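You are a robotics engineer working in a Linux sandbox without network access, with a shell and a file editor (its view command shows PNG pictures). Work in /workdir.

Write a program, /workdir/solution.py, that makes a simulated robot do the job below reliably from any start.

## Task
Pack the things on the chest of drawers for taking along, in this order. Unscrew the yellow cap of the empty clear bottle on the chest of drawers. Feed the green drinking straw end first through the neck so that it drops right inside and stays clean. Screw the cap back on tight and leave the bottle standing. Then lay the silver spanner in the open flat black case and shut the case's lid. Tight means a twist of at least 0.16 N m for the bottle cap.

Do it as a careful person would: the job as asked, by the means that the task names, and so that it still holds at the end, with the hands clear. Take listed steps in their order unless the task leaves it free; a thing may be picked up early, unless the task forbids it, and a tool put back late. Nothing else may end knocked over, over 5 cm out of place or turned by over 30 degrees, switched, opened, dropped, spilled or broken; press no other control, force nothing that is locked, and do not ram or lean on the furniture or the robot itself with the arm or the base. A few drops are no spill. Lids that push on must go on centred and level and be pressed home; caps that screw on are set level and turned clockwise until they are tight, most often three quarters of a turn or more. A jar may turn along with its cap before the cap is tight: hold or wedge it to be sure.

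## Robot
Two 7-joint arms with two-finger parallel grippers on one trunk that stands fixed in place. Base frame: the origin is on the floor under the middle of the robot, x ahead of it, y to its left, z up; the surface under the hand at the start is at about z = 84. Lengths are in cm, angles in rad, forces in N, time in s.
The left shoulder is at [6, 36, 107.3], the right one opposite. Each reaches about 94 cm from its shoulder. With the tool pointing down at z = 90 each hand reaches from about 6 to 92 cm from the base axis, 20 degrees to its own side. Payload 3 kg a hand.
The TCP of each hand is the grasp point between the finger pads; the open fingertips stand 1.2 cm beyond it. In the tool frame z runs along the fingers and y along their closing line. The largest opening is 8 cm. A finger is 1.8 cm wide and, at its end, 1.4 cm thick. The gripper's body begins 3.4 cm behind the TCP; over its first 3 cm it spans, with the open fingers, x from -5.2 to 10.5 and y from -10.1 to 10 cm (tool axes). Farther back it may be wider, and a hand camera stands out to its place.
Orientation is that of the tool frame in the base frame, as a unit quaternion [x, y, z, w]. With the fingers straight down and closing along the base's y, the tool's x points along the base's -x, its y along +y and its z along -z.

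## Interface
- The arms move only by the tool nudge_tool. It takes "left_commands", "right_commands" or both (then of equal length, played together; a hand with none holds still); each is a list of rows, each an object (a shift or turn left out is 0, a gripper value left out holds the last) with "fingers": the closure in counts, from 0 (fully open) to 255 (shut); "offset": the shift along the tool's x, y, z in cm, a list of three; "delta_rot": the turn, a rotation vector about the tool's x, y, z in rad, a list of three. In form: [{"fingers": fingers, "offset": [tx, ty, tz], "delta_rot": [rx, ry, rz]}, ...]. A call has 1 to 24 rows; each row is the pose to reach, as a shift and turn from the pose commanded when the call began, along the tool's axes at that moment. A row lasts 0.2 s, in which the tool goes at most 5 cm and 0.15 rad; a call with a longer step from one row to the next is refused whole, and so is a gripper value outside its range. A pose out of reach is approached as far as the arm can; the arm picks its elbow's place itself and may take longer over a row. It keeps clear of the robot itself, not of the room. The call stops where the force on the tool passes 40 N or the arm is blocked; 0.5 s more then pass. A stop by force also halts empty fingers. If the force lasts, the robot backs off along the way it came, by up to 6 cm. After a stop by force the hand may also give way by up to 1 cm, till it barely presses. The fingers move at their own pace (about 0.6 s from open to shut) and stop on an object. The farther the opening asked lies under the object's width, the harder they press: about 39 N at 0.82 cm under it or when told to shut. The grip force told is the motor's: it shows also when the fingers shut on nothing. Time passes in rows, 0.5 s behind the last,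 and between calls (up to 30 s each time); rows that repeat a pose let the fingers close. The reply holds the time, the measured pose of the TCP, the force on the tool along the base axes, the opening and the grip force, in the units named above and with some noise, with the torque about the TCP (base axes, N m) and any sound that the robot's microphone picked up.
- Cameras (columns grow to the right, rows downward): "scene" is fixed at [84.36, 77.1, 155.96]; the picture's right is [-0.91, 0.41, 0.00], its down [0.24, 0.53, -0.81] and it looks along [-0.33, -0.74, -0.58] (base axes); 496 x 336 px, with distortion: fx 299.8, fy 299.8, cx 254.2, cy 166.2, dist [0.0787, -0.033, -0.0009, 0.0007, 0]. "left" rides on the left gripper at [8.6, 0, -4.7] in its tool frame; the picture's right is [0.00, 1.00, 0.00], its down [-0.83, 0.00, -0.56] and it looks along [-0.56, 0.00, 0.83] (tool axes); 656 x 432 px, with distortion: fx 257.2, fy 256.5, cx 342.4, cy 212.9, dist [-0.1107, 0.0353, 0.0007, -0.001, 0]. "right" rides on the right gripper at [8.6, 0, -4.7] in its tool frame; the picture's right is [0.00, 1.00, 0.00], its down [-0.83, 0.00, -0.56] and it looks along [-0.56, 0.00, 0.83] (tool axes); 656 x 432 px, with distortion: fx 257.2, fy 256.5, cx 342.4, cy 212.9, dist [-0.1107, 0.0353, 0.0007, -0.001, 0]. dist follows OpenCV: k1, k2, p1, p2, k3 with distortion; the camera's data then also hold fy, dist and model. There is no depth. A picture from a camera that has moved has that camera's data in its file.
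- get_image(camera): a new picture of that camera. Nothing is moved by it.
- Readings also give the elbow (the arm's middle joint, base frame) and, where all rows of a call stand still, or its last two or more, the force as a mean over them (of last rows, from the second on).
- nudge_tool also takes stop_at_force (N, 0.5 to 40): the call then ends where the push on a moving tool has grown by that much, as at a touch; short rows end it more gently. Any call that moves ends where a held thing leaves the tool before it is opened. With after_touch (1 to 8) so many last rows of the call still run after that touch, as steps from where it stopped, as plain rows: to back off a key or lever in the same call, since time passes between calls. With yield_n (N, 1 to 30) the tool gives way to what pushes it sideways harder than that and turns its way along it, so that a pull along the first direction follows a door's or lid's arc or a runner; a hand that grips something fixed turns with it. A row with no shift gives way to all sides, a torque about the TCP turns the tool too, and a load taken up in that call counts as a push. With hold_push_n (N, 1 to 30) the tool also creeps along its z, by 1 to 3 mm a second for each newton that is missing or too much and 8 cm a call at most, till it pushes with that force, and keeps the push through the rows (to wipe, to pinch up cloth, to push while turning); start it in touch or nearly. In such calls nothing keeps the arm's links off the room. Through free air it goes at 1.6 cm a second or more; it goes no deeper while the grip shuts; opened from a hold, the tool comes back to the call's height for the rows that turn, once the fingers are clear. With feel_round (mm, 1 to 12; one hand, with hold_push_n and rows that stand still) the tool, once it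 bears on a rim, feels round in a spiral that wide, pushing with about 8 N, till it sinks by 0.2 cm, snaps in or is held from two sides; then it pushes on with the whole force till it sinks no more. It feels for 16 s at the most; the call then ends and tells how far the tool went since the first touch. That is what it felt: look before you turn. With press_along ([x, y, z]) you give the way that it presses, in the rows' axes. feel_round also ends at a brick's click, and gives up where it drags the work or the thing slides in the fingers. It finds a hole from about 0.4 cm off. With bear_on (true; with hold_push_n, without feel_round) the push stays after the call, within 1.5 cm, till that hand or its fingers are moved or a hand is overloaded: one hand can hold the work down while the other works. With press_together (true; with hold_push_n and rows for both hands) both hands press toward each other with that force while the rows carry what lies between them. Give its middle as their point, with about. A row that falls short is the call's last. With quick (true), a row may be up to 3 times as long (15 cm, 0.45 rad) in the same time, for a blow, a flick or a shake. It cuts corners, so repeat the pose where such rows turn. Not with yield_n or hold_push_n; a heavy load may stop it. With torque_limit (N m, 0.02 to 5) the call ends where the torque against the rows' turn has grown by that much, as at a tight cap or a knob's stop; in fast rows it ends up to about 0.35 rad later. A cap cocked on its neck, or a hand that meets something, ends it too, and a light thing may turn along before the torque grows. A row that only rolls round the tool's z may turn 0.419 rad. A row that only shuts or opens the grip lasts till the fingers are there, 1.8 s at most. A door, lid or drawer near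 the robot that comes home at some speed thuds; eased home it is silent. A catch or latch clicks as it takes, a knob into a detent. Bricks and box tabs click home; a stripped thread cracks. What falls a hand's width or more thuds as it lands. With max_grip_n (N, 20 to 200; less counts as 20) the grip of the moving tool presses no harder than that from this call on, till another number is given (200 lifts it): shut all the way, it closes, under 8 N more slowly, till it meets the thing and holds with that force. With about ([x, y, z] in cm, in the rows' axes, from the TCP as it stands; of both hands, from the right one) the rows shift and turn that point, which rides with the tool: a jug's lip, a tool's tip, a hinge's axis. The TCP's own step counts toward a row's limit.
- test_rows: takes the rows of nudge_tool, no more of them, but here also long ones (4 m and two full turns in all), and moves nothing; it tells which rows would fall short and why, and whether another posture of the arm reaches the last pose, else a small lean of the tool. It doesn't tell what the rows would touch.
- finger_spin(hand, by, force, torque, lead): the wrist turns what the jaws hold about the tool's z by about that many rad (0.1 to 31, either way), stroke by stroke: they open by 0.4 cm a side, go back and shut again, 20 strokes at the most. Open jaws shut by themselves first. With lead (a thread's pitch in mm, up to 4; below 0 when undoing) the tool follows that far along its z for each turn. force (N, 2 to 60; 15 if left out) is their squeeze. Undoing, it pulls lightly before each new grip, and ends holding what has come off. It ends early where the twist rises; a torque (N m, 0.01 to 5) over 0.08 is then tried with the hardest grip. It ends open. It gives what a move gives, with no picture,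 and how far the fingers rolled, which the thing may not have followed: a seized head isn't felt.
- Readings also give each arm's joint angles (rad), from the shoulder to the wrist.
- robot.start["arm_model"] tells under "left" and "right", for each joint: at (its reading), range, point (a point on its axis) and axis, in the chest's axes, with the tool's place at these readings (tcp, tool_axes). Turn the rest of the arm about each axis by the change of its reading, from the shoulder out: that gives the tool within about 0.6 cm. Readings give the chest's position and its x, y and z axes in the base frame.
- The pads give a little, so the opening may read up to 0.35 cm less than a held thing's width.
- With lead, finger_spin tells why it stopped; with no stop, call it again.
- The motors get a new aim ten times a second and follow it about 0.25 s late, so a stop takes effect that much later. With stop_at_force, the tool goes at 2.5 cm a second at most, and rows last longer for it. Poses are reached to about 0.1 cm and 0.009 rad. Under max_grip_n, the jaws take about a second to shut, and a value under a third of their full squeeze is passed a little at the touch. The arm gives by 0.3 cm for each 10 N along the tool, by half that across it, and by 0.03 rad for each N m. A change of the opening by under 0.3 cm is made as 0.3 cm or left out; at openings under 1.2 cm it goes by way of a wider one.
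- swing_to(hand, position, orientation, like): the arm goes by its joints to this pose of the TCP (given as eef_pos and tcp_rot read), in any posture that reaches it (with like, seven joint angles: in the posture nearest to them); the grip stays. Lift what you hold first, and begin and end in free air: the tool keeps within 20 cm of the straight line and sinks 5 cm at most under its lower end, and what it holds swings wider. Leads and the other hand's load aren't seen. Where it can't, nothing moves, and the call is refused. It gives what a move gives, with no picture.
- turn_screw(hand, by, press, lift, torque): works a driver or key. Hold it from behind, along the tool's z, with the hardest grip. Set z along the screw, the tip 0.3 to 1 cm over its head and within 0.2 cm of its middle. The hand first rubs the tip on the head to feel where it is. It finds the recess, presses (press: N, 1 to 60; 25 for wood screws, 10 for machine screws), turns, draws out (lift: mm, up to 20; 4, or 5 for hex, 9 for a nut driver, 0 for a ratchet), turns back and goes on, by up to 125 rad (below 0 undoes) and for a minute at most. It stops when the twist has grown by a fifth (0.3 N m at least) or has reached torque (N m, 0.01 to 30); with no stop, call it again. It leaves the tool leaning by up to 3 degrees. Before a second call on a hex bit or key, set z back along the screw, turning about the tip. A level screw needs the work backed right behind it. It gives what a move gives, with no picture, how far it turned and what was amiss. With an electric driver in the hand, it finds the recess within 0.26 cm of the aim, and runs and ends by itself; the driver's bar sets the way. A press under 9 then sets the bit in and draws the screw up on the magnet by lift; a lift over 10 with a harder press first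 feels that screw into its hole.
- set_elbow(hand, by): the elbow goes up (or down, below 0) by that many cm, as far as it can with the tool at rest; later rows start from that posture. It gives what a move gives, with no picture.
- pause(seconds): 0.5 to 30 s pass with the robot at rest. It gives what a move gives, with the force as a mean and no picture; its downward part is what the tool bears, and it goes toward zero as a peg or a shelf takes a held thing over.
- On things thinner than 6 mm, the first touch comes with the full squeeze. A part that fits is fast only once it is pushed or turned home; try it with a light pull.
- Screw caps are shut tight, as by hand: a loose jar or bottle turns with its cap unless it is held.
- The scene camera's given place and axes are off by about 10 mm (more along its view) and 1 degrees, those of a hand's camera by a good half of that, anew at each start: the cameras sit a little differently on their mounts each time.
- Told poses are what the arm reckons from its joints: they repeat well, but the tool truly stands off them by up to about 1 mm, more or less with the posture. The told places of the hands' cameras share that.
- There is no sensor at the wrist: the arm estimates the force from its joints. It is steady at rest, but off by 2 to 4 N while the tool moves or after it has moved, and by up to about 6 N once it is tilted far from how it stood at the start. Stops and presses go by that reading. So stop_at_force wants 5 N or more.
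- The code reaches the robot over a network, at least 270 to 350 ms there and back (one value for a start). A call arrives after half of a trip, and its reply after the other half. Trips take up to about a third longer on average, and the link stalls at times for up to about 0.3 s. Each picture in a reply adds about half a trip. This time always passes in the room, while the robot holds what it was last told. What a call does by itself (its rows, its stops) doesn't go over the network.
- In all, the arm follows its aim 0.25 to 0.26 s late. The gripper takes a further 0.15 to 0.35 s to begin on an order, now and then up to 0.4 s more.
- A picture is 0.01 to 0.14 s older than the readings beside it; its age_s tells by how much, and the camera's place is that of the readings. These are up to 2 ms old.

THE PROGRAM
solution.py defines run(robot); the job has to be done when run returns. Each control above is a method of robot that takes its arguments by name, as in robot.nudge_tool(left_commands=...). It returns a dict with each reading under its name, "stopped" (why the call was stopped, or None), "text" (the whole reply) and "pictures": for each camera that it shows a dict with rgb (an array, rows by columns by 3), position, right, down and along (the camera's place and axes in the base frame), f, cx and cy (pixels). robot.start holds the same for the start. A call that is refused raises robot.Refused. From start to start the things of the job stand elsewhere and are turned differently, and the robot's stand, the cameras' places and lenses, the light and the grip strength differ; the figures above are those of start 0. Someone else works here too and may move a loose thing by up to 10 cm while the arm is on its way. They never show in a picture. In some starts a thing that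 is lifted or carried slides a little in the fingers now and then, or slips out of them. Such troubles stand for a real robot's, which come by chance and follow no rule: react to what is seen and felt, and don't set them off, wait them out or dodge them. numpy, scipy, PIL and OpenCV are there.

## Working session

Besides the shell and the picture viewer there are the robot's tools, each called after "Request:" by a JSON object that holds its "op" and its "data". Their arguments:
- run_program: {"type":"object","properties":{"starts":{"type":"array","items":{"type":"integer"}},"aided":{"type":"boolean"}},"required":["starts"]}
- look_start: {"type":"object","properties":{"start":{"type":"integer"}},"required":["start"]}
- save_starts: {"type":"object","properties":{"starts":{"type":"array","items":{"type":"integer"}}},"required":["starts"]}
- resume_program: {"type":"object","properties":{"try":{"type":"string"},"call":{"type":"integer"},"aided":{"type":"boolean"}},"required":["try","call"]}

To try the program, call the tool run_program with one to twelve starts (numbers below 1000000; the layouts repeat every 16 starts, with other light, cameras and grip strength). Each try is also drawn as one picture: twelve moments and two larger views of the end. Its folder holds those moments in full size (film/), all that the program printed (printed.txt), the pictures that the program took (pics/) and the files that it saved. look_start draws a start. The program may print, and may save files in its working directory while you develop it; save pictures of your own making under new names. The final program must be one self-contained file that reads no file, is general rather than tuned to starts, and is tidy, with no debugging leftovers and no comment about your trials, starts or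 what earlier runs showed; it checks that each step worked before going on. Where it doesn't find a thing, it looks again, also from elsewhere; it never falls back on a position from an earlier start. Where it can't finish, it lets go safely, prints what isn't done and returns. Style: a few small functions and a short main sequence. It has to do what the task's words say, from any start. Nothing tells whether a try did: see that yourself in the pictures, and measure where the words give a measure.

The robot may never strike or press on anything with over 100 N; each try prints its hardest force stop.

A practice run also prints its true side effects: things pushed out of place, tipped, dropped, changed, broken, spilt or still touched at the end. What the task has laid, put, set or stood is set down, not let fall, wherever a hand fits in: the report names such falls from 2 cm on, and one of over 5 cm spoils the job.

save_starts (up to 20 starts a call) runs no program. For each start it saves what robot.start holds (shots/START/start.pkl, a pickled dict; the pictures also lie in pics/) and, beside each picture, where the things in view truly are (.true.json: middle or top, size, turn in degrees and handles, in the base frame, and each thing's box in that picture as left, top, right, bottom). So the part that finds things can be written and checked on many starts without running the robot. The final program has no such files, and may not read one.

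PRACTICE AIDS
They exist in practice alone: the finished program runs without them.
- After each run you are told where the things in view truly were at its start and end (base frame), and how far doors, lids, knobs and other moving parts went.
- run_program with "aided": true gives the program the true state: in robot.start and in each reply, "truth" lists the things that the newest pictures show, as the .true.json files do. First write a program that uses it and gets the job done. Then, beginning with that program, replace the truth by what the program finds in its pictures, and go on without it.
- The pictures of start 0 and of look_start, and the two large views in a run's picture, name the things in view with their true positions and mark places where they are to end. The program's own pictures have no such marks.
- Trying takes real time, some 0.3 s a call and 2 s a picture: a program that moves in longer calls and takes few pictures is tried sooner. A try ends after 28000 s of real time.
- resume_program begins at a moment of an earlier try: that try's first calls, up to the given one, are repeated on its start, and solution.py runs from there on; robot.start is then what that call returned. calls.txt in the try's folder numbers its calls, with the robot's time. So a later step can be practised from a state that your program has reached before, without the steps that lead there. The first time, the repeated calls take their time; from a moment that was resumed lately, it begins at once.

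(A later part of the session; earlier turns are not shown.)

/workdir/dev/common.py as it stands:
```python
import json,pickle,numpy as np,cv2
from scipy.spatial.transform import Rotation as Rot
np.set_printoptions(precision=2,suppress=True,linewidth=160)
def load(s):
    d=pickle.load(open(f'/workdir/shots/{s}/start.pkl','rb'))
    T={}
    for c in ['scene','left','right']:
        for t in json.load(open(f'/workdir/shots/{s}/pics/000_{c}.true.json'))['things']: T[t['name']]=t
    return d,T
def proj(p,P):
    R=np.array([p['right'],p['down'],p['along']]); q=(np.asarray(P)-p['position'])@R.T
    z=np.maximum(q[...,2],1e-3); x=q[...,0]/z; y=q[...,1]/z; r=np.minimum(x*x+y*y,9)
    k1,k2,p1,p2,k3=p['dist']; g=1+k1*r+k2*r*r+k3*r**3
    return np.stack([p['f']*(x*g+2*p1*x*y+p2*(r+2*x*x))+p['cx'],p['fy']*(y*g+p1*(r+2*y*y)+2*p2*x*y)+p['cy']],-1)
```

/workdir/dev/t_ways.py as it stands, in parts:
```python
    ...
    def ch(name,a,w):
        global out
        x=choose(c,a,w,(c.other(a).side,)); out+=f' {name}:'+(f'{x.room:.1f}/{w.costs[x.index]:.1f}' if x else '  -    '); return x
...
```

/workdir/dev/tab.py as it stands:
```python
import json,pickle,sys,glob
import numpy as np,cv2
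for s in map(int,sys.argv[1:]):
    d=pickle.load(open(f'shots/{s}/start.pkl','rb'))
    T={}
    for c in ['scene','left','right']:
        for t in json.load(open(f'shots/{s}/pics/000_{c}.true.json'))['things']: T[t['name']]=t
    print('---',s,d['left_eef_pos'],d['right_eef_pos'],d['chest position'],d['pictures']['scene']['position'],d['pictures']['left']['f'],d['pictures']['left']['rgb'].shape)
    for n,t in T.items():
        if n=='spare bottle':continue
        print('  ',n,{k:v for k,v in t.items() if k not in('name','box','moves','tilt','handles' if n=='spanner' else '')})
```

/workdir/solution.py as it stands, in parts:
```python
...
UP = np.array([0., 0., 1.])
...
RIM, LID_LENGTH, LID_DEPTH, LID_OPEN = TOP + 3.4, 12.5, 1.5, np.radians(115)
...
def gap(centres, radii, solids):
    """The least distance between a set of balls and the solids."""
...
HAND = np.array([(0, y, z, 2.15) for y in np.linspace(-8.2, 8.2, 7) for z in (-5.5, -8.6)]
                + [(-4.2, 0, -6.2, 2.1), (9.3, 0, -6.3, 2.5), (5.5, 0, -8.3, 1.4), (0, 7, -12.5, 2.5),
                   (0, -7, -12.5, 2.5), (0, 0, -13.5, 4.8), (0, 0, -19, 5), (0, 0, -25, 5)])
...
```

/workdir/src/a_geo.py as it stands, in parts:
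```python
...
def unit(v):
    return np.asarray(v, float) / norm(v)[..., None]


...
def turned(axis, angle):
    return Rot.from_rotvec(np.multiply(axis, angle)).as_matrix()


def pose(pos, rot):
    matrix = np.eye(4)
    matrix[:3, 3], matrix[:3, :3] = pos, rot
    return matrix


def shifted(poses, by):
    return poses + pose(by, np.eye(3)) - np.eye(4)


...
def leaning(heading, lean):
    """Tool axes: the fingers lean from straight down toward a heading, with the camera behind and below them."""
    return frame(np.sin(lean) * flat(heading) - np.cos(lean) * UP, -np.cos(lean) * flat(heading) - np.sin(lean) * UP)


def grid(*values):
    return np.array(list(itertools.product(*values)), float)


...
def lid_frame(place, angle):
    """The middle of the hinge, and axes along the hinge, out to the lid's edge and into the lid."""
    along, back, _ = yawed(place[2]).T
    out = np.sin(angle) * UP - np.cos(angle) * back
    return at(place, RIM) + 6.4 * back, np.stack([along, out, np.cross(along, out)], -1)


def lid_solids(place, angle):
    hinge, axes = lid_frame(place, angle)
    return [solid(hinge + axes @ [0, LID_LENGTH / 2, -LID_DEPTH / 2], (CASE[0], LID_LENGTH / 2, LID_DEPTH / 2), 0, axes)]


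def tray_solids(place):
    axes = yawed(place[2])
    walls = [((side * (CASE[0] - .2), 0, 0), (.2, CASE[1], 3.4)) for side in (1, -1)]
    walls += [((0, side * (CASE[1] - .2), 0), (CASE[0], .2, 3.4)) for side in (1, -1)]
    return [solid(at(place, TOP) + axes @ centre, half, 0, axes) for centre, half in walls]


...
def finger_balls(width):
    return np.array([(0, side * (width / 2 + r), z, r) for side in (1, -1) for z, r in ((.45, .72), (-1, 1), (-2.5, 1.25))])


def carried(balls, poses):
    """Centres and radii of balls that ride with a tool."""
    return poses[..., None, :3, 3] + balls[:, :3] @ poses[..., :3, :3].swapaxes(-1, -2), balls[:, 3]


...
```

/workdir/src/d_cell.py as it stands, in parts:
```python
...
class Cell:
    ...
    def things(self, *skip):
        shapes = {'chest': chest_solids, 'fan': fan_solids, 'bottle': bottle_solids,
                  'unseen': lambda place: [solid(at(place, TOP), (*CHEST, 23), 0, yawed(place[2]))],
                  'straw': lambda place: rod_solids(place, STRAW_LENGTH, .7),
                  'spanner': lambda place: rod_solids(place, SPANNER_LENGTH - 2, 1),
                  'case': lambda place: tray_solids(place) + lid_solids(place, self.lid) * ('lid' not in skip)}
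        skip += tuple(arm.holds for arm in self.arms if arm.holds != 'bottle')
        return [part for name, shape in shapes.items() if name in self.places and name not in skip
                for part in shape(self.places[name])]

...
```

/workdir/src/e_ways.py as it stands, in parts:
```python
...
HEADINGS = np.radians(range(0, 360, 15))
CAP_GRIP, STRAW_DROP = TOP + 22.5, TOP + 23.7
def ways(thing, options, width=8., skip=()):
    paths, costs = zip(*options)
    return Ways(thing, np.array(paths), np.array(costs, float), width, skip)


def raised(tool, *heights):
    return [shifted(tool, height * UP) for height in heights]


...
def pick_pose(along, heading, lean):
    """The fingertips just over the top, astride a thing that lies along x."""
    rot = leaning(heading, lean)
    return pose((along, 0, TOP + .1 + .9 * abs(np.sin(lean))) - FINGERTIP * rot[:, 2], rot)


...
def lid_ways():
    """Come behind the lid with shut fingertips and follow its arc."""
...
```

```bash
cd /workdir && cat src/e_ways.py dev/build.sh dev/dbg.py dev/fake.py dev/t_ways.py
```

```text
# ---------------------------------------------------------------- ways to get at the things

# Paths of the tool in the frame of a thing, with a cost each. The hand looks at the thing from the first poses.
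Ways = namedtuple('Ways', 'thing paths costs width skip')
HEADINGS = np.radians(range(0, 360, 15))
CAP_GRIP, STRAW_DROP = TOP + 22.5, TOP + 23.7


def ways(thing, options, width=8., skip=()):
    paths, costs = zip(*options)
    return Ways(thing, np.array(paths), np.array(costs, float), width, skip)


def raised(tool, *heights):
    return [shifted(tool, height * UP) for height in heights]


def cap_ways(width):
    return ways('bottle', [(raised(pose(CAP_GRIP * UP, leaning(heading, 0.)), 9, 4, 1), 0) for heading in HEADINGS], width)


def hold_ways():
    options = []
    for heading, lean in grid(HEADINGS, np.radians([90, 80, 70])):
        tool = pose((TOP + 14) * UP - .4 * flat(heading), leaning(heading, lean))
        options.append(([shifted(tool, up * UP - back * flat(heading)) for back, up in ((11, 3), (6, .5), (0, 0))], 3 * np.cos(lean)))
    return ways('bottle', options)


def carry_ways(track):
    """Take the bottle by its top, carry it just over the chest along the track, and draw back."""
    options = []
    for heading, lean, roll in grid(HEADINGS, np.radians([0, 20, 40, 60, 80]), (0, np.pi)):
        tool = pose((CAP + .1 + .4 * np.cos(lean)) * UP, leaning(heading, lean) @ turned(UP, roll))
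        back = UP / 3 - tool[:3, 2]
        carry = [shifted(tool, point + UP) for point in track]
        options.append(([shifted(tool, 8 * back), shifted(tool, 3.5 * back), tool, *carry, shifted(carry[-1], 5 * back)], 2 * lean + roll / 3))
    return ways('bottle', options, skip=('bottle',))


def pick_pose(along, heading, lean):
    """The fingertips just over the top, astride a thing that lies along x."""
    rot = leaning(heading, lean)
    return pose((along, 0, TOP + .1 + .9 * abs(np.sin(lean))) - FINGERTIP * rot[:, 2], rot)


def straw_ways():
    options = []
    for end, inward, turn, lean in grid((0, np.pi), (2.5, 5, 8), (0, np.pi), (0, -.25, .25, -.5, .5)):
        tool = pick_pose((inward - STRAW_LENGTH / 2) * np.cos(end), end + turn, lean)
        options.append((raised(tool, 12, 4, 0), .4 * inward + turn / 3 + 4 * abs(lean)))
    return ways('straw', options, 2.5, ('straw',))


def feed_pose(tip, direction, heading, height):
    """The tool pose that hangs a straw, given in the tool's frame, straight over the neck with its tip at this height."""
    rot = frame(-UP, flat(heading)) @ frame(direction, UP).T
    return pose(height * UP - rot @ tip, rot)


def feed_ways(tip, direction, watched_from):
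    options = []
    for heading in HEADINGS:
        tool = feed_pose(tip, direction, heading, NECK)
        options.append((raised(tool, 4.5, -8, STRAW_DROP - tool[2, 3]), 5 * np.cos(heading - watched_from) ** 2))
    return ways('bottle', options, .6)


def spanner_ways(lean):
    options = [(raised(pick_pose(along, heading, lean), 12, 4, 0), abs(along)) for along, heading in grid((0, -1.5, 1.5), (0, np.pi))]
    return ways('spanner', options, 3.3, ('spanner',))


def lay_ways(lean, along):
    """Into the case, tipped away from its lid; along is where the fingers are on the spanner."""
    options = []
    for heading, tip, x, y, turn in grid((0, np.pi), np.radians([15, 20, 25]), (-1, 0, 1), (-.6, -1.2, -1.8), (-.25, 0, .25)):
        tool = pose((x, y, TOP + 1.8), turned((1, 0, 0), tip) @ yawed(turn)) @ shifted(pick_pose(along * np.cos(heading), heading, lean), -TOP * UP)
        options.append(([shifted(tool, (0, -2, 13)), shifted(tool, (0, 0, 4)), tool], 3 * tip + .4 * abs(x) + 2 * abs(turn)))
    return ways('case', options, 1.8, ('spanner',))


def lid_ways():
    """Come behind the lid with shut fingertips and follow its arc."""
    angles = np.radians([115, 115, 115, 100, 85, 68, 50, 32, 15])
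    options = []
    for along, out, heading, lean, roll in grid((-8, -4, 0, 4, 8), (9.5, 11.2), HEADINGS[::3], (0, .4, .8, 1.15), HEADINGS[::6]):
        if lean or not heading:
            rot = leaning(heading, lean) @ turned(UP, roll)
            path = [pose(hinge + axes @ [along, out, -LID_DEPTH - (1.3 if i > 2 else 2.1)] - .3 * rot[:, 2], rot)
                    for i, (hinge, axes) in enumerate(lid_frame(np.zeros(3), angle) for angle in angles)]
            path[:2] = [shifted(path[2], back * unit(UP / 2 - rot[:, 2])) for back in (9, 4)]
            options.append((path, .15 * abs(along) + 1.5 * lean + .3 * (11.2 - out)))
    found = ways('case', options, 0., ('lid', 'spanner'))
    lids = [lid_solids(np.zeros(3), angle) for angle in angles]
    clear = np.all([(gap(*carried(HAND, poses), lid) > .8) & (gap(*carried(finger_balls(0), poses), lid) > (-.3 if i > 2 else .4))
                    for i, (poses, lid) in enumerate(zip(found.paths.swapaxes(0, 1), lids))], 0)
    return found._replace(paths=found.paths[clear], costs=found.costs[clear])


def press_ways():
    options = []
    for heading, lean in grid(HEADINGS, (0, .3, .6)):
        tool = shifted(pick_pose(0, heading, lean), (0, -4.3, RIM + LID_DEPTH - TOP))
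        options.append((raised(tool, 12, 4), 6 * lean))
    return ways('case', options, 0.)


def choose(cell, arm, options, skip=(), avoid=()):
    solids = [*cell.solids(arm, *options.skip, *skip), *avoid]
    return arm.plan(stand(cell.places[options.thing]) @ options.paths, options.costs, solids, options.width)


def approach(cell, arm, options, avoid=(), looks=2, fingers=None):
    """Go toward a thing, looking at it again on the way; gives the rest of the path and the way's index."""
    choice = choose(cell, arm, options, avoid=avoid)
    check(choice, f'the {arm.side} hand cannot get at the {options.thing}')
    arm.travel(choice.postures[0])
    path = options.paths[choice.index]
    for k in range(looks):
        arm.move(stand(cell.places[options.thing]) @ path[k], fingers=fingers)
        check(cell.still_there(arm, options.thing), f'the {options.thing} has moved')
    return stand(cell.places[options.thing]) @ path[looks:], choice.index
#!/bin/bash
# build.sh [extra files...] : solution.py = src parts + extras
cd /workdir; cat src/*.py "$@" > solution.py; python -c "import ast;ast.parse(open('solution.py').read())"; wc -l solution.py


# ================================================================ debugging add-on
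import pickle, time as _time
np.set_printoptions(precision=2, suppress=True, linewidth=200)
LOG, TRUTH = [], {}
_call, _view = Cell.call, Cell.view
def _dcall(self, control, **a):
    try: r = _call(self, control, **a)
    except self.robot.Refused as e:
        open('trace.txt', 'a').write(f'REFUSED {control} {str(e)[:200]}\n'); raise
    side = a.get('hand') or ('left' if 'left_commands' in a or a.get('camera') == 'left' else 'right')
    import sys; f = sys._getframe(1); names = []
    while f and f.f_code.co_name != 'run': names.append(f.f_code.co_name); f = f.f_back
    extra = {k: v for k, v in r.items() if not k.startswith(('left', 'right', 'chest')) and k not in ('t', 'text', 'pictures', 'truth') and v}
    opts = {k: v for k, v in a.items() if k not in ('hand', 'position', 'orientation', 'like') and 'commands' not in k}
    self.n = getattr(self, 'n', 0) + 1; reply, r = r, self.read
    open('trace.txt', 'a').write(f"{self.n} t{r['t']} {'<'.join(n for n in names if n[0] != '<')[:60]} {side[0].upper()} {opts or ''} {r[side + '_eef_pos']} F{r[side + '_wrist_force']} w{r[side + '_width']} g{r[side + '_grip_force']} {extra or ''}"
        + (f" dq{np.abs(np.array(a['like']) - r[side + '_joint angles']).max():.2f}" if 'like' in a else '') + (f' pic{len(LOG)}' if control == 'get_image' else '') + '\n')
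    return reply
def _dview(self, camera, reply):
    v = _view(self, camera, reply)
    import sys; f = sys._getframe(1); names = []
    while f and f.f_code.co_name != 'run': names.append(f.f_code.co_name); f = f.f_back
    for t in reply.get('truth', []): TRUTH[t['name'] + ('/top' if 'top' in t else '')] = dict(t, t=self.read['t'])
    LOG.append(dict(cam=camera, tag='<'.join(n for n in names[1:] if n[0] != '<' and n != 'picture')[:40], pic=reply['pictures'][camera], balls=v.robot_balls, mount=v.mount.copy(),
                    truth=dict(TRUTH), places=dict(self.places), lid=self.lid, read={k: x for k, x in self.read.items() if k not in ('pictures', 'truth', 'text')}))
    pickle.dump(LOG[-1], open('log.pkls', 'ab'))
    LOG[-1] = None
    return v
Cell.call, Cell.view = _dcall, _dview
"""Kinematic stand-in for the robot, for checking the planner offline."""
import sys; sys.path.insert(0,'/workdir/dev')
from common import load
import numpy as np
from scipy.spatial.transform import Rotation as Rot
class Fake:
    class Refused(Exception): pass
    def __init__(s,n,Chain):
        s.start,s.T=load(n); s.ch={k:Chain(s.start['arm_model'][k],np.array(s.start['chest position'])) for k in('left','right')}
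        s.q={k:np.array(s.start[k+'_joint angles']) for k in s.ch}; s.w={k:8. for k in s.ch}; s.t=0; s.swings=0; s.hook=None
    def reply(s,**kw):
        r=dict(t=round(s.t,1),stopped=None,text='',pictures=s.start['pictures'])
        for k in s.ch:
            M=s.ch[k].forward(s.q[k])[0]; p,R=M[:3,3],M[:3,:3]
            r.update({k+'_eef_pos':p.round(2).tolist(),k+'_tcp_rot':Rot.from_matrix(R).as_quat().tolist(),k+'_joint angles':s.q[k].tolist(),k+'_width':s.w[k],k+'_grip_force':0,k+'_wrist_force':[0,0,0]})
        r.update(kw); return r
    def get_image(s,camera): s.t+=.5; return s.reply()
    def swing_to(s,hand,position,orientation,like): s.q[hand]=np.array(like); s.t+=2.2; s.swings+=1; return s.reply()
    def nudge_tool(s,left_commands=None,right_commands=None,**kw):
        k='left' if left_commands else 'right'; rows=left_commands or right_commands; M=s.ch[k].forward(s.q[k])[0]; p,R=M[:3,3],M[:3,:3]
        for row in rows:
            D=np.eye(4); D[:3,3]=row.get('offset',[0,0,0]); D[:3,:3]=Rot.from_rotvec(row.get('delta_rot',[0,0,0])).as_matrix(); q,ok=s.ch[k].inverse(M@D,s.q[k][None],10,.02)
            if not ok[0]: print('      (row short)',k,p.round())
            s.q[k]=q[0]; s.t+=.2
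            if 'fingers' in row: s.w[k]=8*(1-row['fingers']/255)
        s.t+=.8; return s.reply()

def true_places(T):
    a=np.radians(T['drinking straw']['yaw']-180); u=np.array([np.cos(a),np.sin(a)]); v=np.array([-u[1],u[0]]); o=np.array(T['drinking straw']['centre'][:2])
    c=T['tool case']; P=lambda x,y:np.r_[x.get('top',x.get('centre'))[:2],y]
    return dict(chest=np.r_[o+10.9*u-10.2*v,a],fan=np.r_[o+13.6*u+13.1*v,a],bottle=P(T['empty bottle'],0),straw=np.r_[o,a+np.pi/2],spanner=P(T['spanner'],np.radians(T['spanner']['yaw'])),case=P(c,np.radians(c['yaw'])))
from logs import *
from fake import *
import time
t=time.time(); LW=lid_ways(); print('lid ways',len(LW.paths),time.time()-t)
for n in range(16):
    r=Fake(n,Chain); c=Cell(r); c.places=true_places(r.T); L,R=c.arms; out=f'{n:2d} dR {norm((c.places["bottle"]-R.shoulder)[:2]):.0f}'; t=time.time()
    def ch(name,a,w):
        global out
        x=choose(c,a,w,(c.other(a).side,)); out+=f' {name}:'+(f'{x.room:.1f}/{w.costs[x.index]:.1f}' if x else '  -    '); return x
    ch('cap',R,cap_ways(8)); ch('hold',L,hold_ways()); ch('straw',L,straw_ways()); ch('feed',L,feed_ways(np.array([-19,0,.95]),np.array([-1.,0,0]),bearing(R.shoulder-c.places['bottle'])))
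    for a in(R,L):
        out+=' |'+a.side[0]; ch('carry',a,carry_ways([np.zeros(3)])); ch('sp',a,spanner_ways(0.)); ch('lay',a,lay_ways(0.,0)); ch('lid',a,LW); c.lid=.05; ch('pr',a,press_ways()); c.lid=LID_OPEN
    print(out,f'{time.time()-t:.1f}')
```

```bash
cd /workdir; cat dev/logs.py dev/common.py dev/x_survey.py; ls runs runs/* | head -80; python dev/tab.py 2>/dev/null | head -40
```

```text
import pickle,glob,sys
sys.path.insert(0,'/workdir/dev')
exec(''.join(open(f).read() for f in sorted(glob.glob('/workdir/src/*.py'))))
np.set_printoptions(precision=2,suppress=True,linewidth=200)
def readlog(run):
    out=[]; f=open(glob.glob(f'/workdir/runs/{run}/log.pkls')[0],'rb')
    while True:
        try: out.append(pickle.load(f))
        except EOFError: return out
def mkviews(log,mounts=None,chest=None):
    if mounts is None:
        mounts={l['cam']:l['mount'] for l in log}
    V=[View(l['pic'],mounts[l['cam']],l['balls']) for l in log]
    chest=log[-1]['places']['chest'] if chest is None else chest
    for v in V: v.learn_wood(chest)
    return V
def sheet(ims,cols=3,w=656,gamma=.75,name='/workdir/dev/s.png'):
    h=w*ims[0].shape[0]//ims[0].shape[1]
    ims=[cv2.resize(i,(w,h),interpolation=cv2.INTER_AREA if w<i.shape[1] else cv2.INTER_CUBIC) for i in ims]
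    while len(ims)%cols: ims.append(np.zeros_like(ims[0]))
    im=np.vstack([np.hstack(ims[i:i+cols]) for i in range(0,len(ims),cols)])
    cv2.imwrite(name,(255*(im/255)**gamma).astype(np.uint8))
def label(im,t):
    im=np.ascontiguousarray(im); cv2.putText(im,t,(5,22),0,.7,(0,255,255),2); return im
if __name__=='__main__':
    log=readlog(sys.argv[1]); idx=eval(sys.argv[2]) if len(sys.argv)>2 else range(len(log))
    sheet([label(log[i]['pic']['rgb'][:,:,::-1],f"{i} {log[i]['cam'][0]} {log[i]['tag']}") for i in idx],int(sys.argv[3]) if len(sys.argv)>3 else 3,int(sys.argv[4]) if len(sys.argv)>4 else 600)
import json,pickle,numpy as np,cv2
from scipy.spatial.transform import Rotation as Rot
np.set_printoptions(precision=2,suppress=True,linewidth=160)
def load(s):
    d=pickle.load(open(f'/workdir/shots/{s}/start.pkl','rb'))
    T={}
    for c in ['scene','left','right']:
        for t in json.load(open(f'/workdir/shots/{s}/pics/000_{c}.true.json'))['things']: T[t['name']]=t
    return d,T
def proj(p,P):
    R=np.array([p['right'],p['down'],p['along']]); q=(np.asarray(P)-p['position'])@R.T
    z=np.maximum(q[...,2],1e-3); x=q[...,0]/z; y=q[...,1]/z; r=np.minimum(x*x+y*y,9)
    k1,k2,p1,p2,k3=p['dist']; g=1+k1*r+k2*r*r+k3*r**3
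    return np.stack([p['f']*(x*g+2*p1*x*y+p2*(r+2*x*x))+p['cx'],p['fy']*(y*g+p1*(r+2*y*y)+2*p2*x*y)+p['cy']],-1)
def run(robot):
    cell = Cell(robot); t = _time.time()
    survey(cell); print(cell.places, cell.read['t'], _time.time() - t)
runs:
002_start0
003_start0
004_start0
005_start0
006_start0
007_start0
008_start0
009_start0
010_start0
011_start0
012_start0
014_start1
014_start10
014_start13
014_start7
015_start0
015_start11
015_start12
015_start14
015_start15
015_start2
015_start3
015_start4
015_start5
015_start6
015_start8
015_start9

runs/002_start0:
calls.txt
film
film.png
log.pkl
pics
printed.txt
solution.py

runs/003_start0:
film
film.png
pics
printed.txt
solution.py

runs/004_start0:
calls.txt
film
film.png
log.pkl
pics
printed.txt
solution.py

runs/005_start0:
calls.txt
film
film.png
log.pkl
pics
poses.pkl
printed.txt
solution.py

runs/006_start0:
calls.txt
film
film.png
log.pkl
pics
poses.pkl
printed.txt
solution.py

runs/007_start0:
calls.txt
film
film.png
log.pkl
pics
```

View /workdir/dev/lay.png

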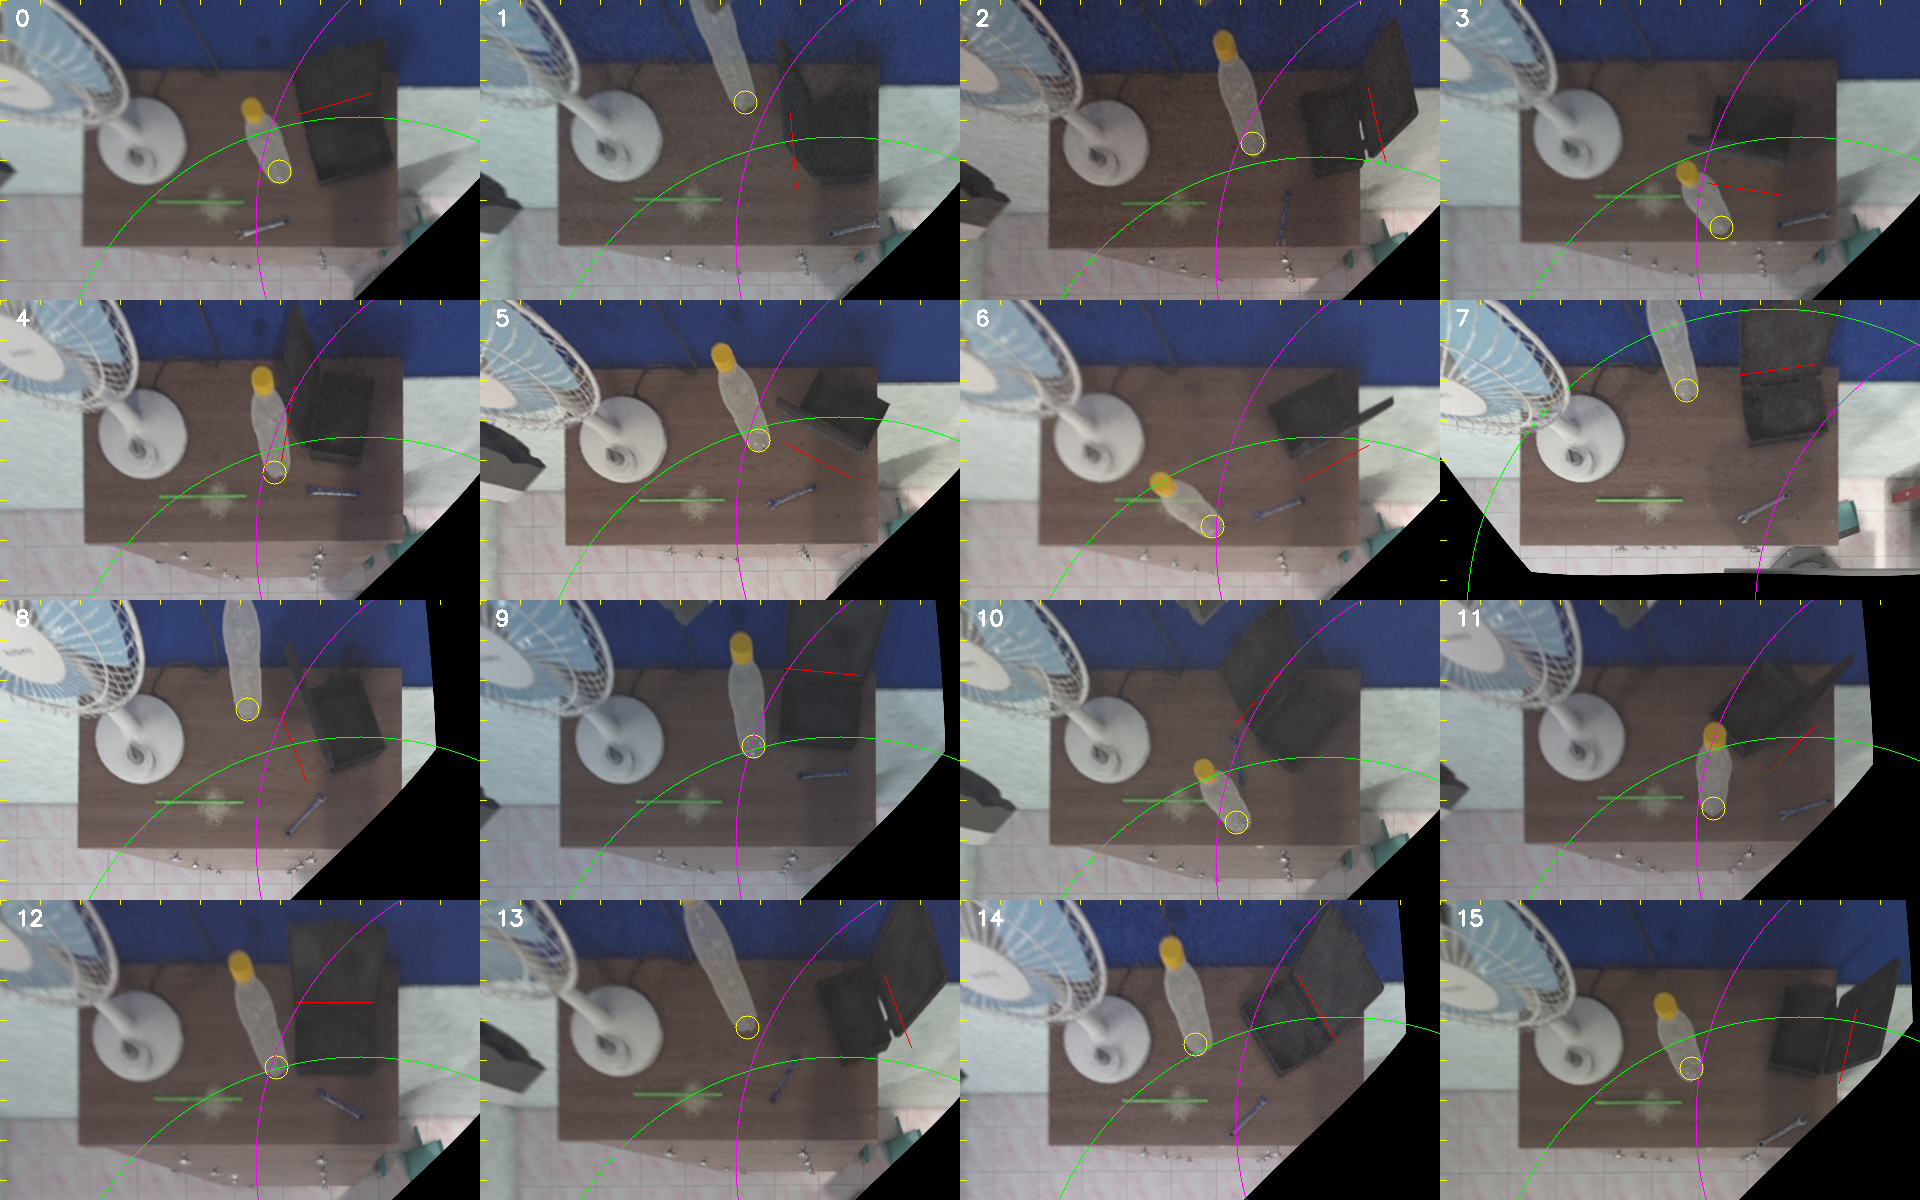

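View /workdir/start0/pics/000_scene.png

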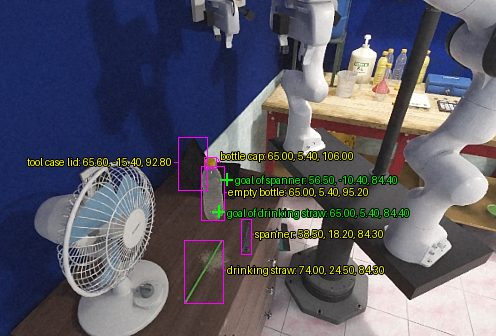

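```bash
cd /workdir && python - <<'E'
import re
p='src/e_ways.py'; s=open(p).read()
s=s.replace("""    return ways('bottle', [(raised(pose(CAP_GRIP * UP, leaning(heading, 0.)), 9, 4, 1), 0) for heading in HEADINGS], width)""",
"""    return ways('bottle', [(raised(pose(CAP_GRIP * UP, leaning(heading, 0.)), 6.5, 4, 1.5), 0) for heading in HEADINGS], width)""")
s=s.replace("""3 * np.cos(lean)))
    return ways('bottle', options)""","""3 * np.cos(lean)))
    return ways('bottle', options, skip=('bottle',))""")
s=s.replace("STRAW_DROP - tool[2, 3])","STRAW_DROP + 2 * abs(direction[2]) - tool[2, 3])")
a=s.index('def lid_ways'); b=s.index('def press_ways')
s=s[:a]+'''def lid_ways(angle):
    """Come behind the lid with shut fingertips and follow its arc."""
    lids = [lid_frame(np.zeros(3), a) for a in np.linspace(angle, np.radians(15), 7)]
    options = []
    for (out, behind), along, (heading, lean), roll in itertools.product(
            ((10, 2), (11.5, 3), (12.4, 2.6)), (-7.5, -4, 0, 4, 7.5), [(0., 0.), *grid(HEADINGS[::3], (.3, .6, 1))], HEADINGS[::6]):
        rot = leaning(heading, lean) @ turned(UP, roll)
        tips = [(along, out, -LID_DEPTH - behind)] + [(along, 10.3, -LID_DEPTH - 1)] * 6
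        path = [pose(hinge + axes @ tip - .3 * rot[:, 2], rot) for (hinge, axes), tip in zip(lids, tips)]
        entry = [shifted(path[0], back * unit(UP / 2 - rot[:, 2])) for back in (9, 5.5, 3, 1.5)]
        options.append((entry + path, .15 * abs(along) + 1.5 * lean))
    found, lid = ways('case', options, 0., ('lid', 'spanner')), lid_solids(np.zeros(3), angle)
    clear = gap(*carried(np.vstack([HAND, finger_balls(0)]), found.paths[:, :5]), lid).min(1) > .7
    return found._replace(paths=found.paths[clear], costs=found.costs[clear])


def pull_ways():
    """Draw the case forward by the inside of its front wall."""
    options = []
    for heading, lean in grid(HEADINGS, (0, .3)):
        tool = shifted(pick_pose(0, heading, lean), (0, -2.5, 1.7))
        options.append((raised(tool, 12, 5, 0) + [shifted(tool, (0, -6.5, up)) for up in (0, 5)], 6 * lean + 3 * np.cos(heading) ** 2))
    return ways('case', options, 0., ('tray', 'spanner'))


'''+s[b:]
open(p,'w').write(s)
p='src/d_cell.py'; s=open(p).read()
s=s.replace("tray_solids(place) + lid_solids(place, self.lid) * ('lid' not in skip)}","tray_solids(place) * ('tray' not in skip) + lid_solids(place, self.lid) * ('lid' not in skip)}")
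open(p,'w').write(s)
p='dev/t_ways.py'; s=open(p).read()
s=s.replace("lid_ways()","lid_ways(LID_OPEN)").replace("c.lid=.05;","ch('pull',a,pull_ways()); c.lid=.05;")
open(p,'w').write(s)
E
cd dev && python t_ways.py
```

```text
lid ways 406 0.2784581184387207
 0 dR 72 cap:3.0/0.0 hold:3.0/1.0 straw:1.8/1.0 feed:2.1/0.0 |r carry:3.0/0.0 sp:2.1/0.0 lay:2.1/0.8 lid:3.0/0.4 pull:3.0/0.0 pr:3.0/0.0 |l carry:3.0/0.0 sp:2.1/0.0 lay:2.1/0.8 lid:3.0/0.4 pull:3.0/0.0 pr:3.0/0.0 1.5
 1 dR 82 cap:  -     hold:0.4/0.5 straw:1.8/1.0 feed:1.3/0.9 |r carry:3.0/0.7 sp:2.1/0.0 lay:2.1/0.8 lid:3.0/0.0 pull:3.0/0.0 pr:3.0/0.0 |l carry:3.0/1.4 sp:2.1/0.0 lay:2.1/0.8 lid:3.0/0.4 pull:3.0/0.2 pr:3.0/0.0 1.7
 2 dR 74 cap:3.0/0.0 hold:3.0/0.5 straw:1.8/1.0 feed:2.1/0.1 |r carry:3.0/0.7 sp:2.1/0.0 lay:1.8/0.8 lid:3.0/0.0 pull:2.0/1.5 pr:3.0/0.0 |l carry:3.0/0.7 sp:2.1/0.0 lay:  -     lid:3.0/1.0 pull:0.7/4.0 pr:3.0/1.8 1.5
 3 dR 71 cap:3.0/0.0 hold:3.0/0.5 straw:1.5/1.0 feed:2.1/0.2 |r carry:3.0/0.0 sp:0.9/0.0 lay:2.1/0.8 lid:2.7/0.4 pull:2.6/1.5 pr:3.0/0.0 |l carry:3.0/0.0 sp:0.9/0.0 lay:  -     lid:3.0/1.1 pull:  -     pr:3.0/1.8 1.8
 4 dR 74 cap:3.0/0.0 hold:3.0/0.5 straw:1.2/1.0 feed:2.1/0.0 |r carry:3.0/0.7 sp:1.3/0.0 lay:2.1/0.8 lid:1.5/1.0 pull:3.0/0.0 pr:3.0/0.0 |l carry:3.0/0.0 sp:1.3/0.0 lay:2.1/0.8 lid:  -     pull:3.0/0.0 pr:3.0/0.0 1.4
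 5 dR 74 cap:3.0/0.0 hold:1.6/0.0 straw:1.8/1.0 feed:2.1/0.0 |r carry:3.0/0.7 sp:1.4/0.0 lay:1.3/1.3 lid:3.0/0.4 pull:0.4/0.8 pr:2.8/0.0 |l carry:3.0/0.7 sp:2.1/0.0 lay:  -     lid:3.0/0.4 pull:0.7/4.0 pr:3.0/1.8 1.7
 6 dR 78 cap:  -     hold:3.0/0.5 straw:  -     feed:2.1/0.0 |r carry:3.0/0.7 sp:1.9/0.0 lay:1.2/0.8 lid:3.0/0.0 pull:0.8/0.8 pr:3.0/0.0 |l carry:3.0/0.0 sp:2.1/0.0 lay:  -     lid:3.0/0.4 pull:  -     pr:3.0/1.8 1.7
 7 dR 110 cap:  -     hold:0.4/1.0 straw:1.8/1.0 feed:1.9/4.7 |r carry:  -     sp:2.1/1.5 lay:1.7/1.0 lid:  -     pull:3.0/2.0 pr:3.0/1.8 |l carry:1.0/0.7 sp:  -     lay:2.1/0.8 lid:  -     pull:3.0/0.0 pr:3.0/0.0 0.9
 8 dR 86 cap:  -     hold:  -     straw:1.8/1.0 feed:2.1/4.3 |r carry:3.0/1.4 sp:0.3/0.0 lay:2.1/0.8 lid:3.0/0.4 pull:3.0/0.0 pr:3.0/0.0 |l carry:1.6/1.4 sp:2.1/0.0 lay:  -     lid:3.0/0.4 pull:2.5/4.1 pr:3.0/1.8 1.4
 9 dR 76 cap:  -     hold:3.0/0.5 straw:1.8/1.0 feed:2.1/0.0 |r carry:3.0/0.7 sp:1.4/0.0 lay:2.1/0.8 lid:  -     pull:3.0/0.2 pr:3.0/0.0 |l carry:3.0/0.7 sp:1.4/0.0 lay:2.1/0.8 lid:  -     pull:3.0/0.2 pr:3.0/0.0 1.2
10 dR 72 cap:3.0/0.0 hold:3.0/0.5 straw:0.4/3.0 feed:2.1/0.1 |r carry:3.0/0.0 sp:1.2/0.0 lay:2.1/0.8 lid:3.0/1.0 pull:3.0/0.0 pr:3.0/0.0 |l carry:3.0/0.0 sp:  -     lay:2.1/0.8 lid:  -     pull:3.0/1.8 pr:3.0/1.8 1.3
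11 dR 73 cap:3.0/0.0 hold:2.2/0.0 straw:  -     feed:2.1/0.1 |r carry:3.0/0.0 sp:2.1/0.0 lay:1.6/0.8 lid:3.0/0.0 pull:2.1/1.5 pr:3.0/0.0 |l carry:3.0/0.0 sp:2.1/0.0 lay:  -     lid:3.0/0.9 pull:  -     pr:2.8/3.6 1.6
12 dR 76 cap:  -     hold:3.0/0.5 straw:1.8/1.0 feed:2.1/0.0 |r carry:3.0/0.7 sp:1.3/0.0 lay:2.1/0.8 lid:3.0/1.0 pull:2.7/0.7 pr:3.0/0.0 |l carry:3.0/0.7 sp:1.3/0.0 lay:2.1/0.8 lid:  -     pull:2.7/0.7 pr:3.0/0.0 1.3
13 dR 81 cap:  -     hold:3.0/1.0 straw:1.8/1.0 feed:1.8/0.8 |r carry:3.0/0.7 sp:2.1/0.0 lay:2.1/0.8 lid:2.8/0.4 pull:3.0/0.7 pr:3.0/0.0 |l carry:3.0/1.4 sp:2.1/0.0 lay:1.3/1.7 lid:3.0/1.5 pull:3.0/2.5 pr:3.0/1.8 1.4
14 dR 89 cap:  -     hold:2.1/1.0 straw:0.4/1.0 feed:2.1/3.6 |r carry:3.0/1.4 sp:2.1/0.0 lay:2.1/0.8 lid:3.0/0.6 pull:2.1/1.5 pr:3.0/0.0 |l carry:3.0/1.4 sp:2.1/0.0 lay:2.1/0.8 lid:3.0/0.4 pull:2.3/0.0 pr:3.0/0.0 1.6
15 dR 79 cap:  -     hold:3.0/0.5 straw:  -     feed:1.6/0.1 |r carry:3.0/0.7 sp:2.1/0.0 lay:2.1/0.8 lid:3.0/0.0 pull:3.0/0.0 pr:3.0/0.0 |l carry:3.0/0.0 sp:2.1/0.0 lay:2.1/0.8 lid:3.0/0.0 pull:3.0/0.0 pr:3.0/0.0 2.1
```

```bash
cd /workdir && cat dev/t_det.py dev/t_det2.py; cat runs/012_start0/printed.txt | tail -30 | cut -c1-200; ls runs/011_start0 runs/012_start0 runs/010_start0
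```

```text
from logs import *
import time,os
def truth_place(T,n):
    x={'bottle':lambda:T['empty bottle'],'straw':lambda:T['drinking straw'],'spanner':lambda:T['spanner'],'case':lambda:T.get('tool case/top') or T['tool case']}[n]()
    return at(x.get('top',x.get('centre')),np.radians(x['yaw']+90*(n=='straw')))
def err(n,p,T):
    t=truth_place(T,n); mod=360 if n=='case' else 180; e=(at(p-t,0)@yawed(t[2]))[:2]
    return np.r_[e,0 if n=='bottle' else (np.degrees(p[2]-t[2])+mod/2)%mod-mod/2]
def setup(run):
    log=readlog(run); V=mkviews(log); f=f'/tmp/mount_{run}.pkl'
    if not os.path.exists(f):
        pickle.dump({c:calibrate([v for v,l in zip(V,log) if l['cam']==c])[0] for c in('left','right')},open(f,'wb'))
    mounts=pickle.load(open(f,'rb')); mounts['scene']=np.zeros(6)
    c=Cell.__new__(Cell); c.places=dict(log[-1]['places']); c.lid=LID_OPEN
    return log,mkviews(log,mounts),c,log[-1]['truth']
RUNS=[os.path.basename(r) for r in sorted(glob.glob('/workdir/runs/01[45]_*'),key=lambda r:int(r.split('start')[1])) if not r.endswith('start6')]
if __name__=='__main__':
  for run in RUNS:
    log,V,c,T=setup(run); W=[v for v,l in zip(V,log) if l['cam']!='scene']; out=f'{run[9:]:>2}'
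    for n in('bottle','straw','spanner','case'):
        t=time.time(); p,s=c.match(n,W); out+=f' |{n[:3]} '+' '.join(f'{x:5.2f}' for x in err(n,p,T))+f' s{s:.2f} {time.time()-t:.1f}s'
    print(out)
from t_det import *
R={n:[] for n in('bottle','straw','spanner','case')}; F={n:[] for n in R}
for run in RUNS:
    log,V,c,T=setup(run)
    for n in R:
        t=truth_place(T,n)
        for i,(v,l) in enumerate(zip(V,log)):
            if l['cam']=='scene' or i%2: continue
            c.places[n]=t+[3,-3,.3*(n!='bottle')]; p,s=c.match(n,[v],13); e=err(n,p,T)
            vis=v.sample(v.free,at(t,95 if n=='bottle' else 85)[None])[0]
            R[n].append((s,norm(e[:2]),abs(e[2]),vis,int(run[9:]),i))
            far=c.anywhere(4,[0]); far=far[norm(far[:,:2]-t[:2])>30]; c.places[n]=far[RNG.integers(len(far))]
            F[n].append(c.match(n,[v],13)[1])
for n,r in R.items():
    r=np.array(r); print(n,'false scores: pct 50/90/99/max',np.percentile(F[n],[50,90,99,100]))
    for lo,hi in((-1,.2),(.2,.3),(.3,.4),(.4,.5),(.5,.6),(.6,.7),(.7,2)):
        x=r[(r[:,0]>lo)&(r[:,0]<=hi)]
        if len(x): print(f'   {lo}-{hi}: n {len(x)} err med {np.median(x[:,1]):.2f} worst',np.sort(x[:,1])[-4:],'ang',np.sort(x[:,2])[-3:],x[x[:,1].argmax(),4:])
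   T tool case lid [56.2, -10.1, 88.9] None None 2.5
   T tool case [56.2, -10.1, 85.7] -119.0 0 
40 53.6 [56.33, -10.36, 96.38] [2.0, -1.2, -2.0] 0.0 30.4 None {}
   T tool case [56.2, -10.1, 84.4] -119.0 None 
   T tool case lid [56.2, -10.1, 88.9] None None 2.5
   T tool case [56.2, -10.1, 85.7] -119.0 0 
25 55.8 [54.41, -9.25, 94.24] [2.6, -1.2, -1.4] 0.0 30.2 None {}
   T tool case [56.2, -10.1, 84.4] -119.0 None 
   T tool case lid [56.2, -10.1, 88.9] None None 2.5
   T tool case [56.2, -10.1, 85.7] -119.0 0 
12 57.8 [53.41, -8.64, 92.24] [2.5, 0.6, 0.0] 0.0 30.6 None {}
   T tool case [56.2, -10.1, 84.4] -119.0 None 
   T tool case lid [56.2, -10.1, 88.9] None None 2.5
   T tool case [56.2, -10.1, 85.7] -119.0 0 
5 59.6 [52.92, -8.41, 90.94] [0.8, -0.2, -0.3] 0.0 30.1 None {}
press 61.4 [52.93, -8.4, 90.56] [0.5, 0.0, 1.0] 0.0 30.6 stopped in row 5 (right hand): the force on the tool changed by as much as was asked; the commanded pose now lies on the row's line, as far alo
   T tool case [56.2, -10.1, 84.4] -119.0 None 
   T tool case lid [56.2, -10.1, 88.9] None None 2.1
   T tool case [56.2, -10.1, 85.7] -119.0 0 
press 63.6 [52.87, -8.41, 90.19] [0.3, -0.2, -0.6] 0.0 30.3 stopped in row 5 (right hand): the force on the tool changed by as much as was asked; the commanded pose now lies on the row's line, as far 
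   T tool case [56.2, -10.1, 84.4] -119.0 None 
   T tool case lid [56.1, -10.1, 88.6] None None -0.0
   T tool case [56.2, -10.1, 85.7] -119.0 0 
press 65.3 [52.88, -8.39, 90.19] [0.9, 0.3, -1.3] 0.0 30.2 stopped in row 3 (right hand): the force on the tool changed by as much as was asked; the commanded pose now lies on the row's line, as far a
   T tool case [56.2, -10.1, 84.4] -119.0 None 
   T tool case lid [56.1, -10.1, 88.6] None None -0.0
   T tool case [56.2, -10.1, 85.7] -119.0 0 
   T tool case [56.2, -10.1, 84.4] -119.0 None 
   T tool case lid [56.1, -10.1, 88.6] None None -0.0
   T tool case [56.2, -10.1, 85.7] -119.0 0 
runs/010_start0:
calls.txt
film
film.png
log.pkl
pics
printed.txt
solution.py

runs/011_start0:
calls.txt
film
film.png
log.pkl
pics
printed.txt
solution.py

runs/012_start0:
calls.txt
film
film.png
log.pkl
pics
printed.txt
solution.py
```

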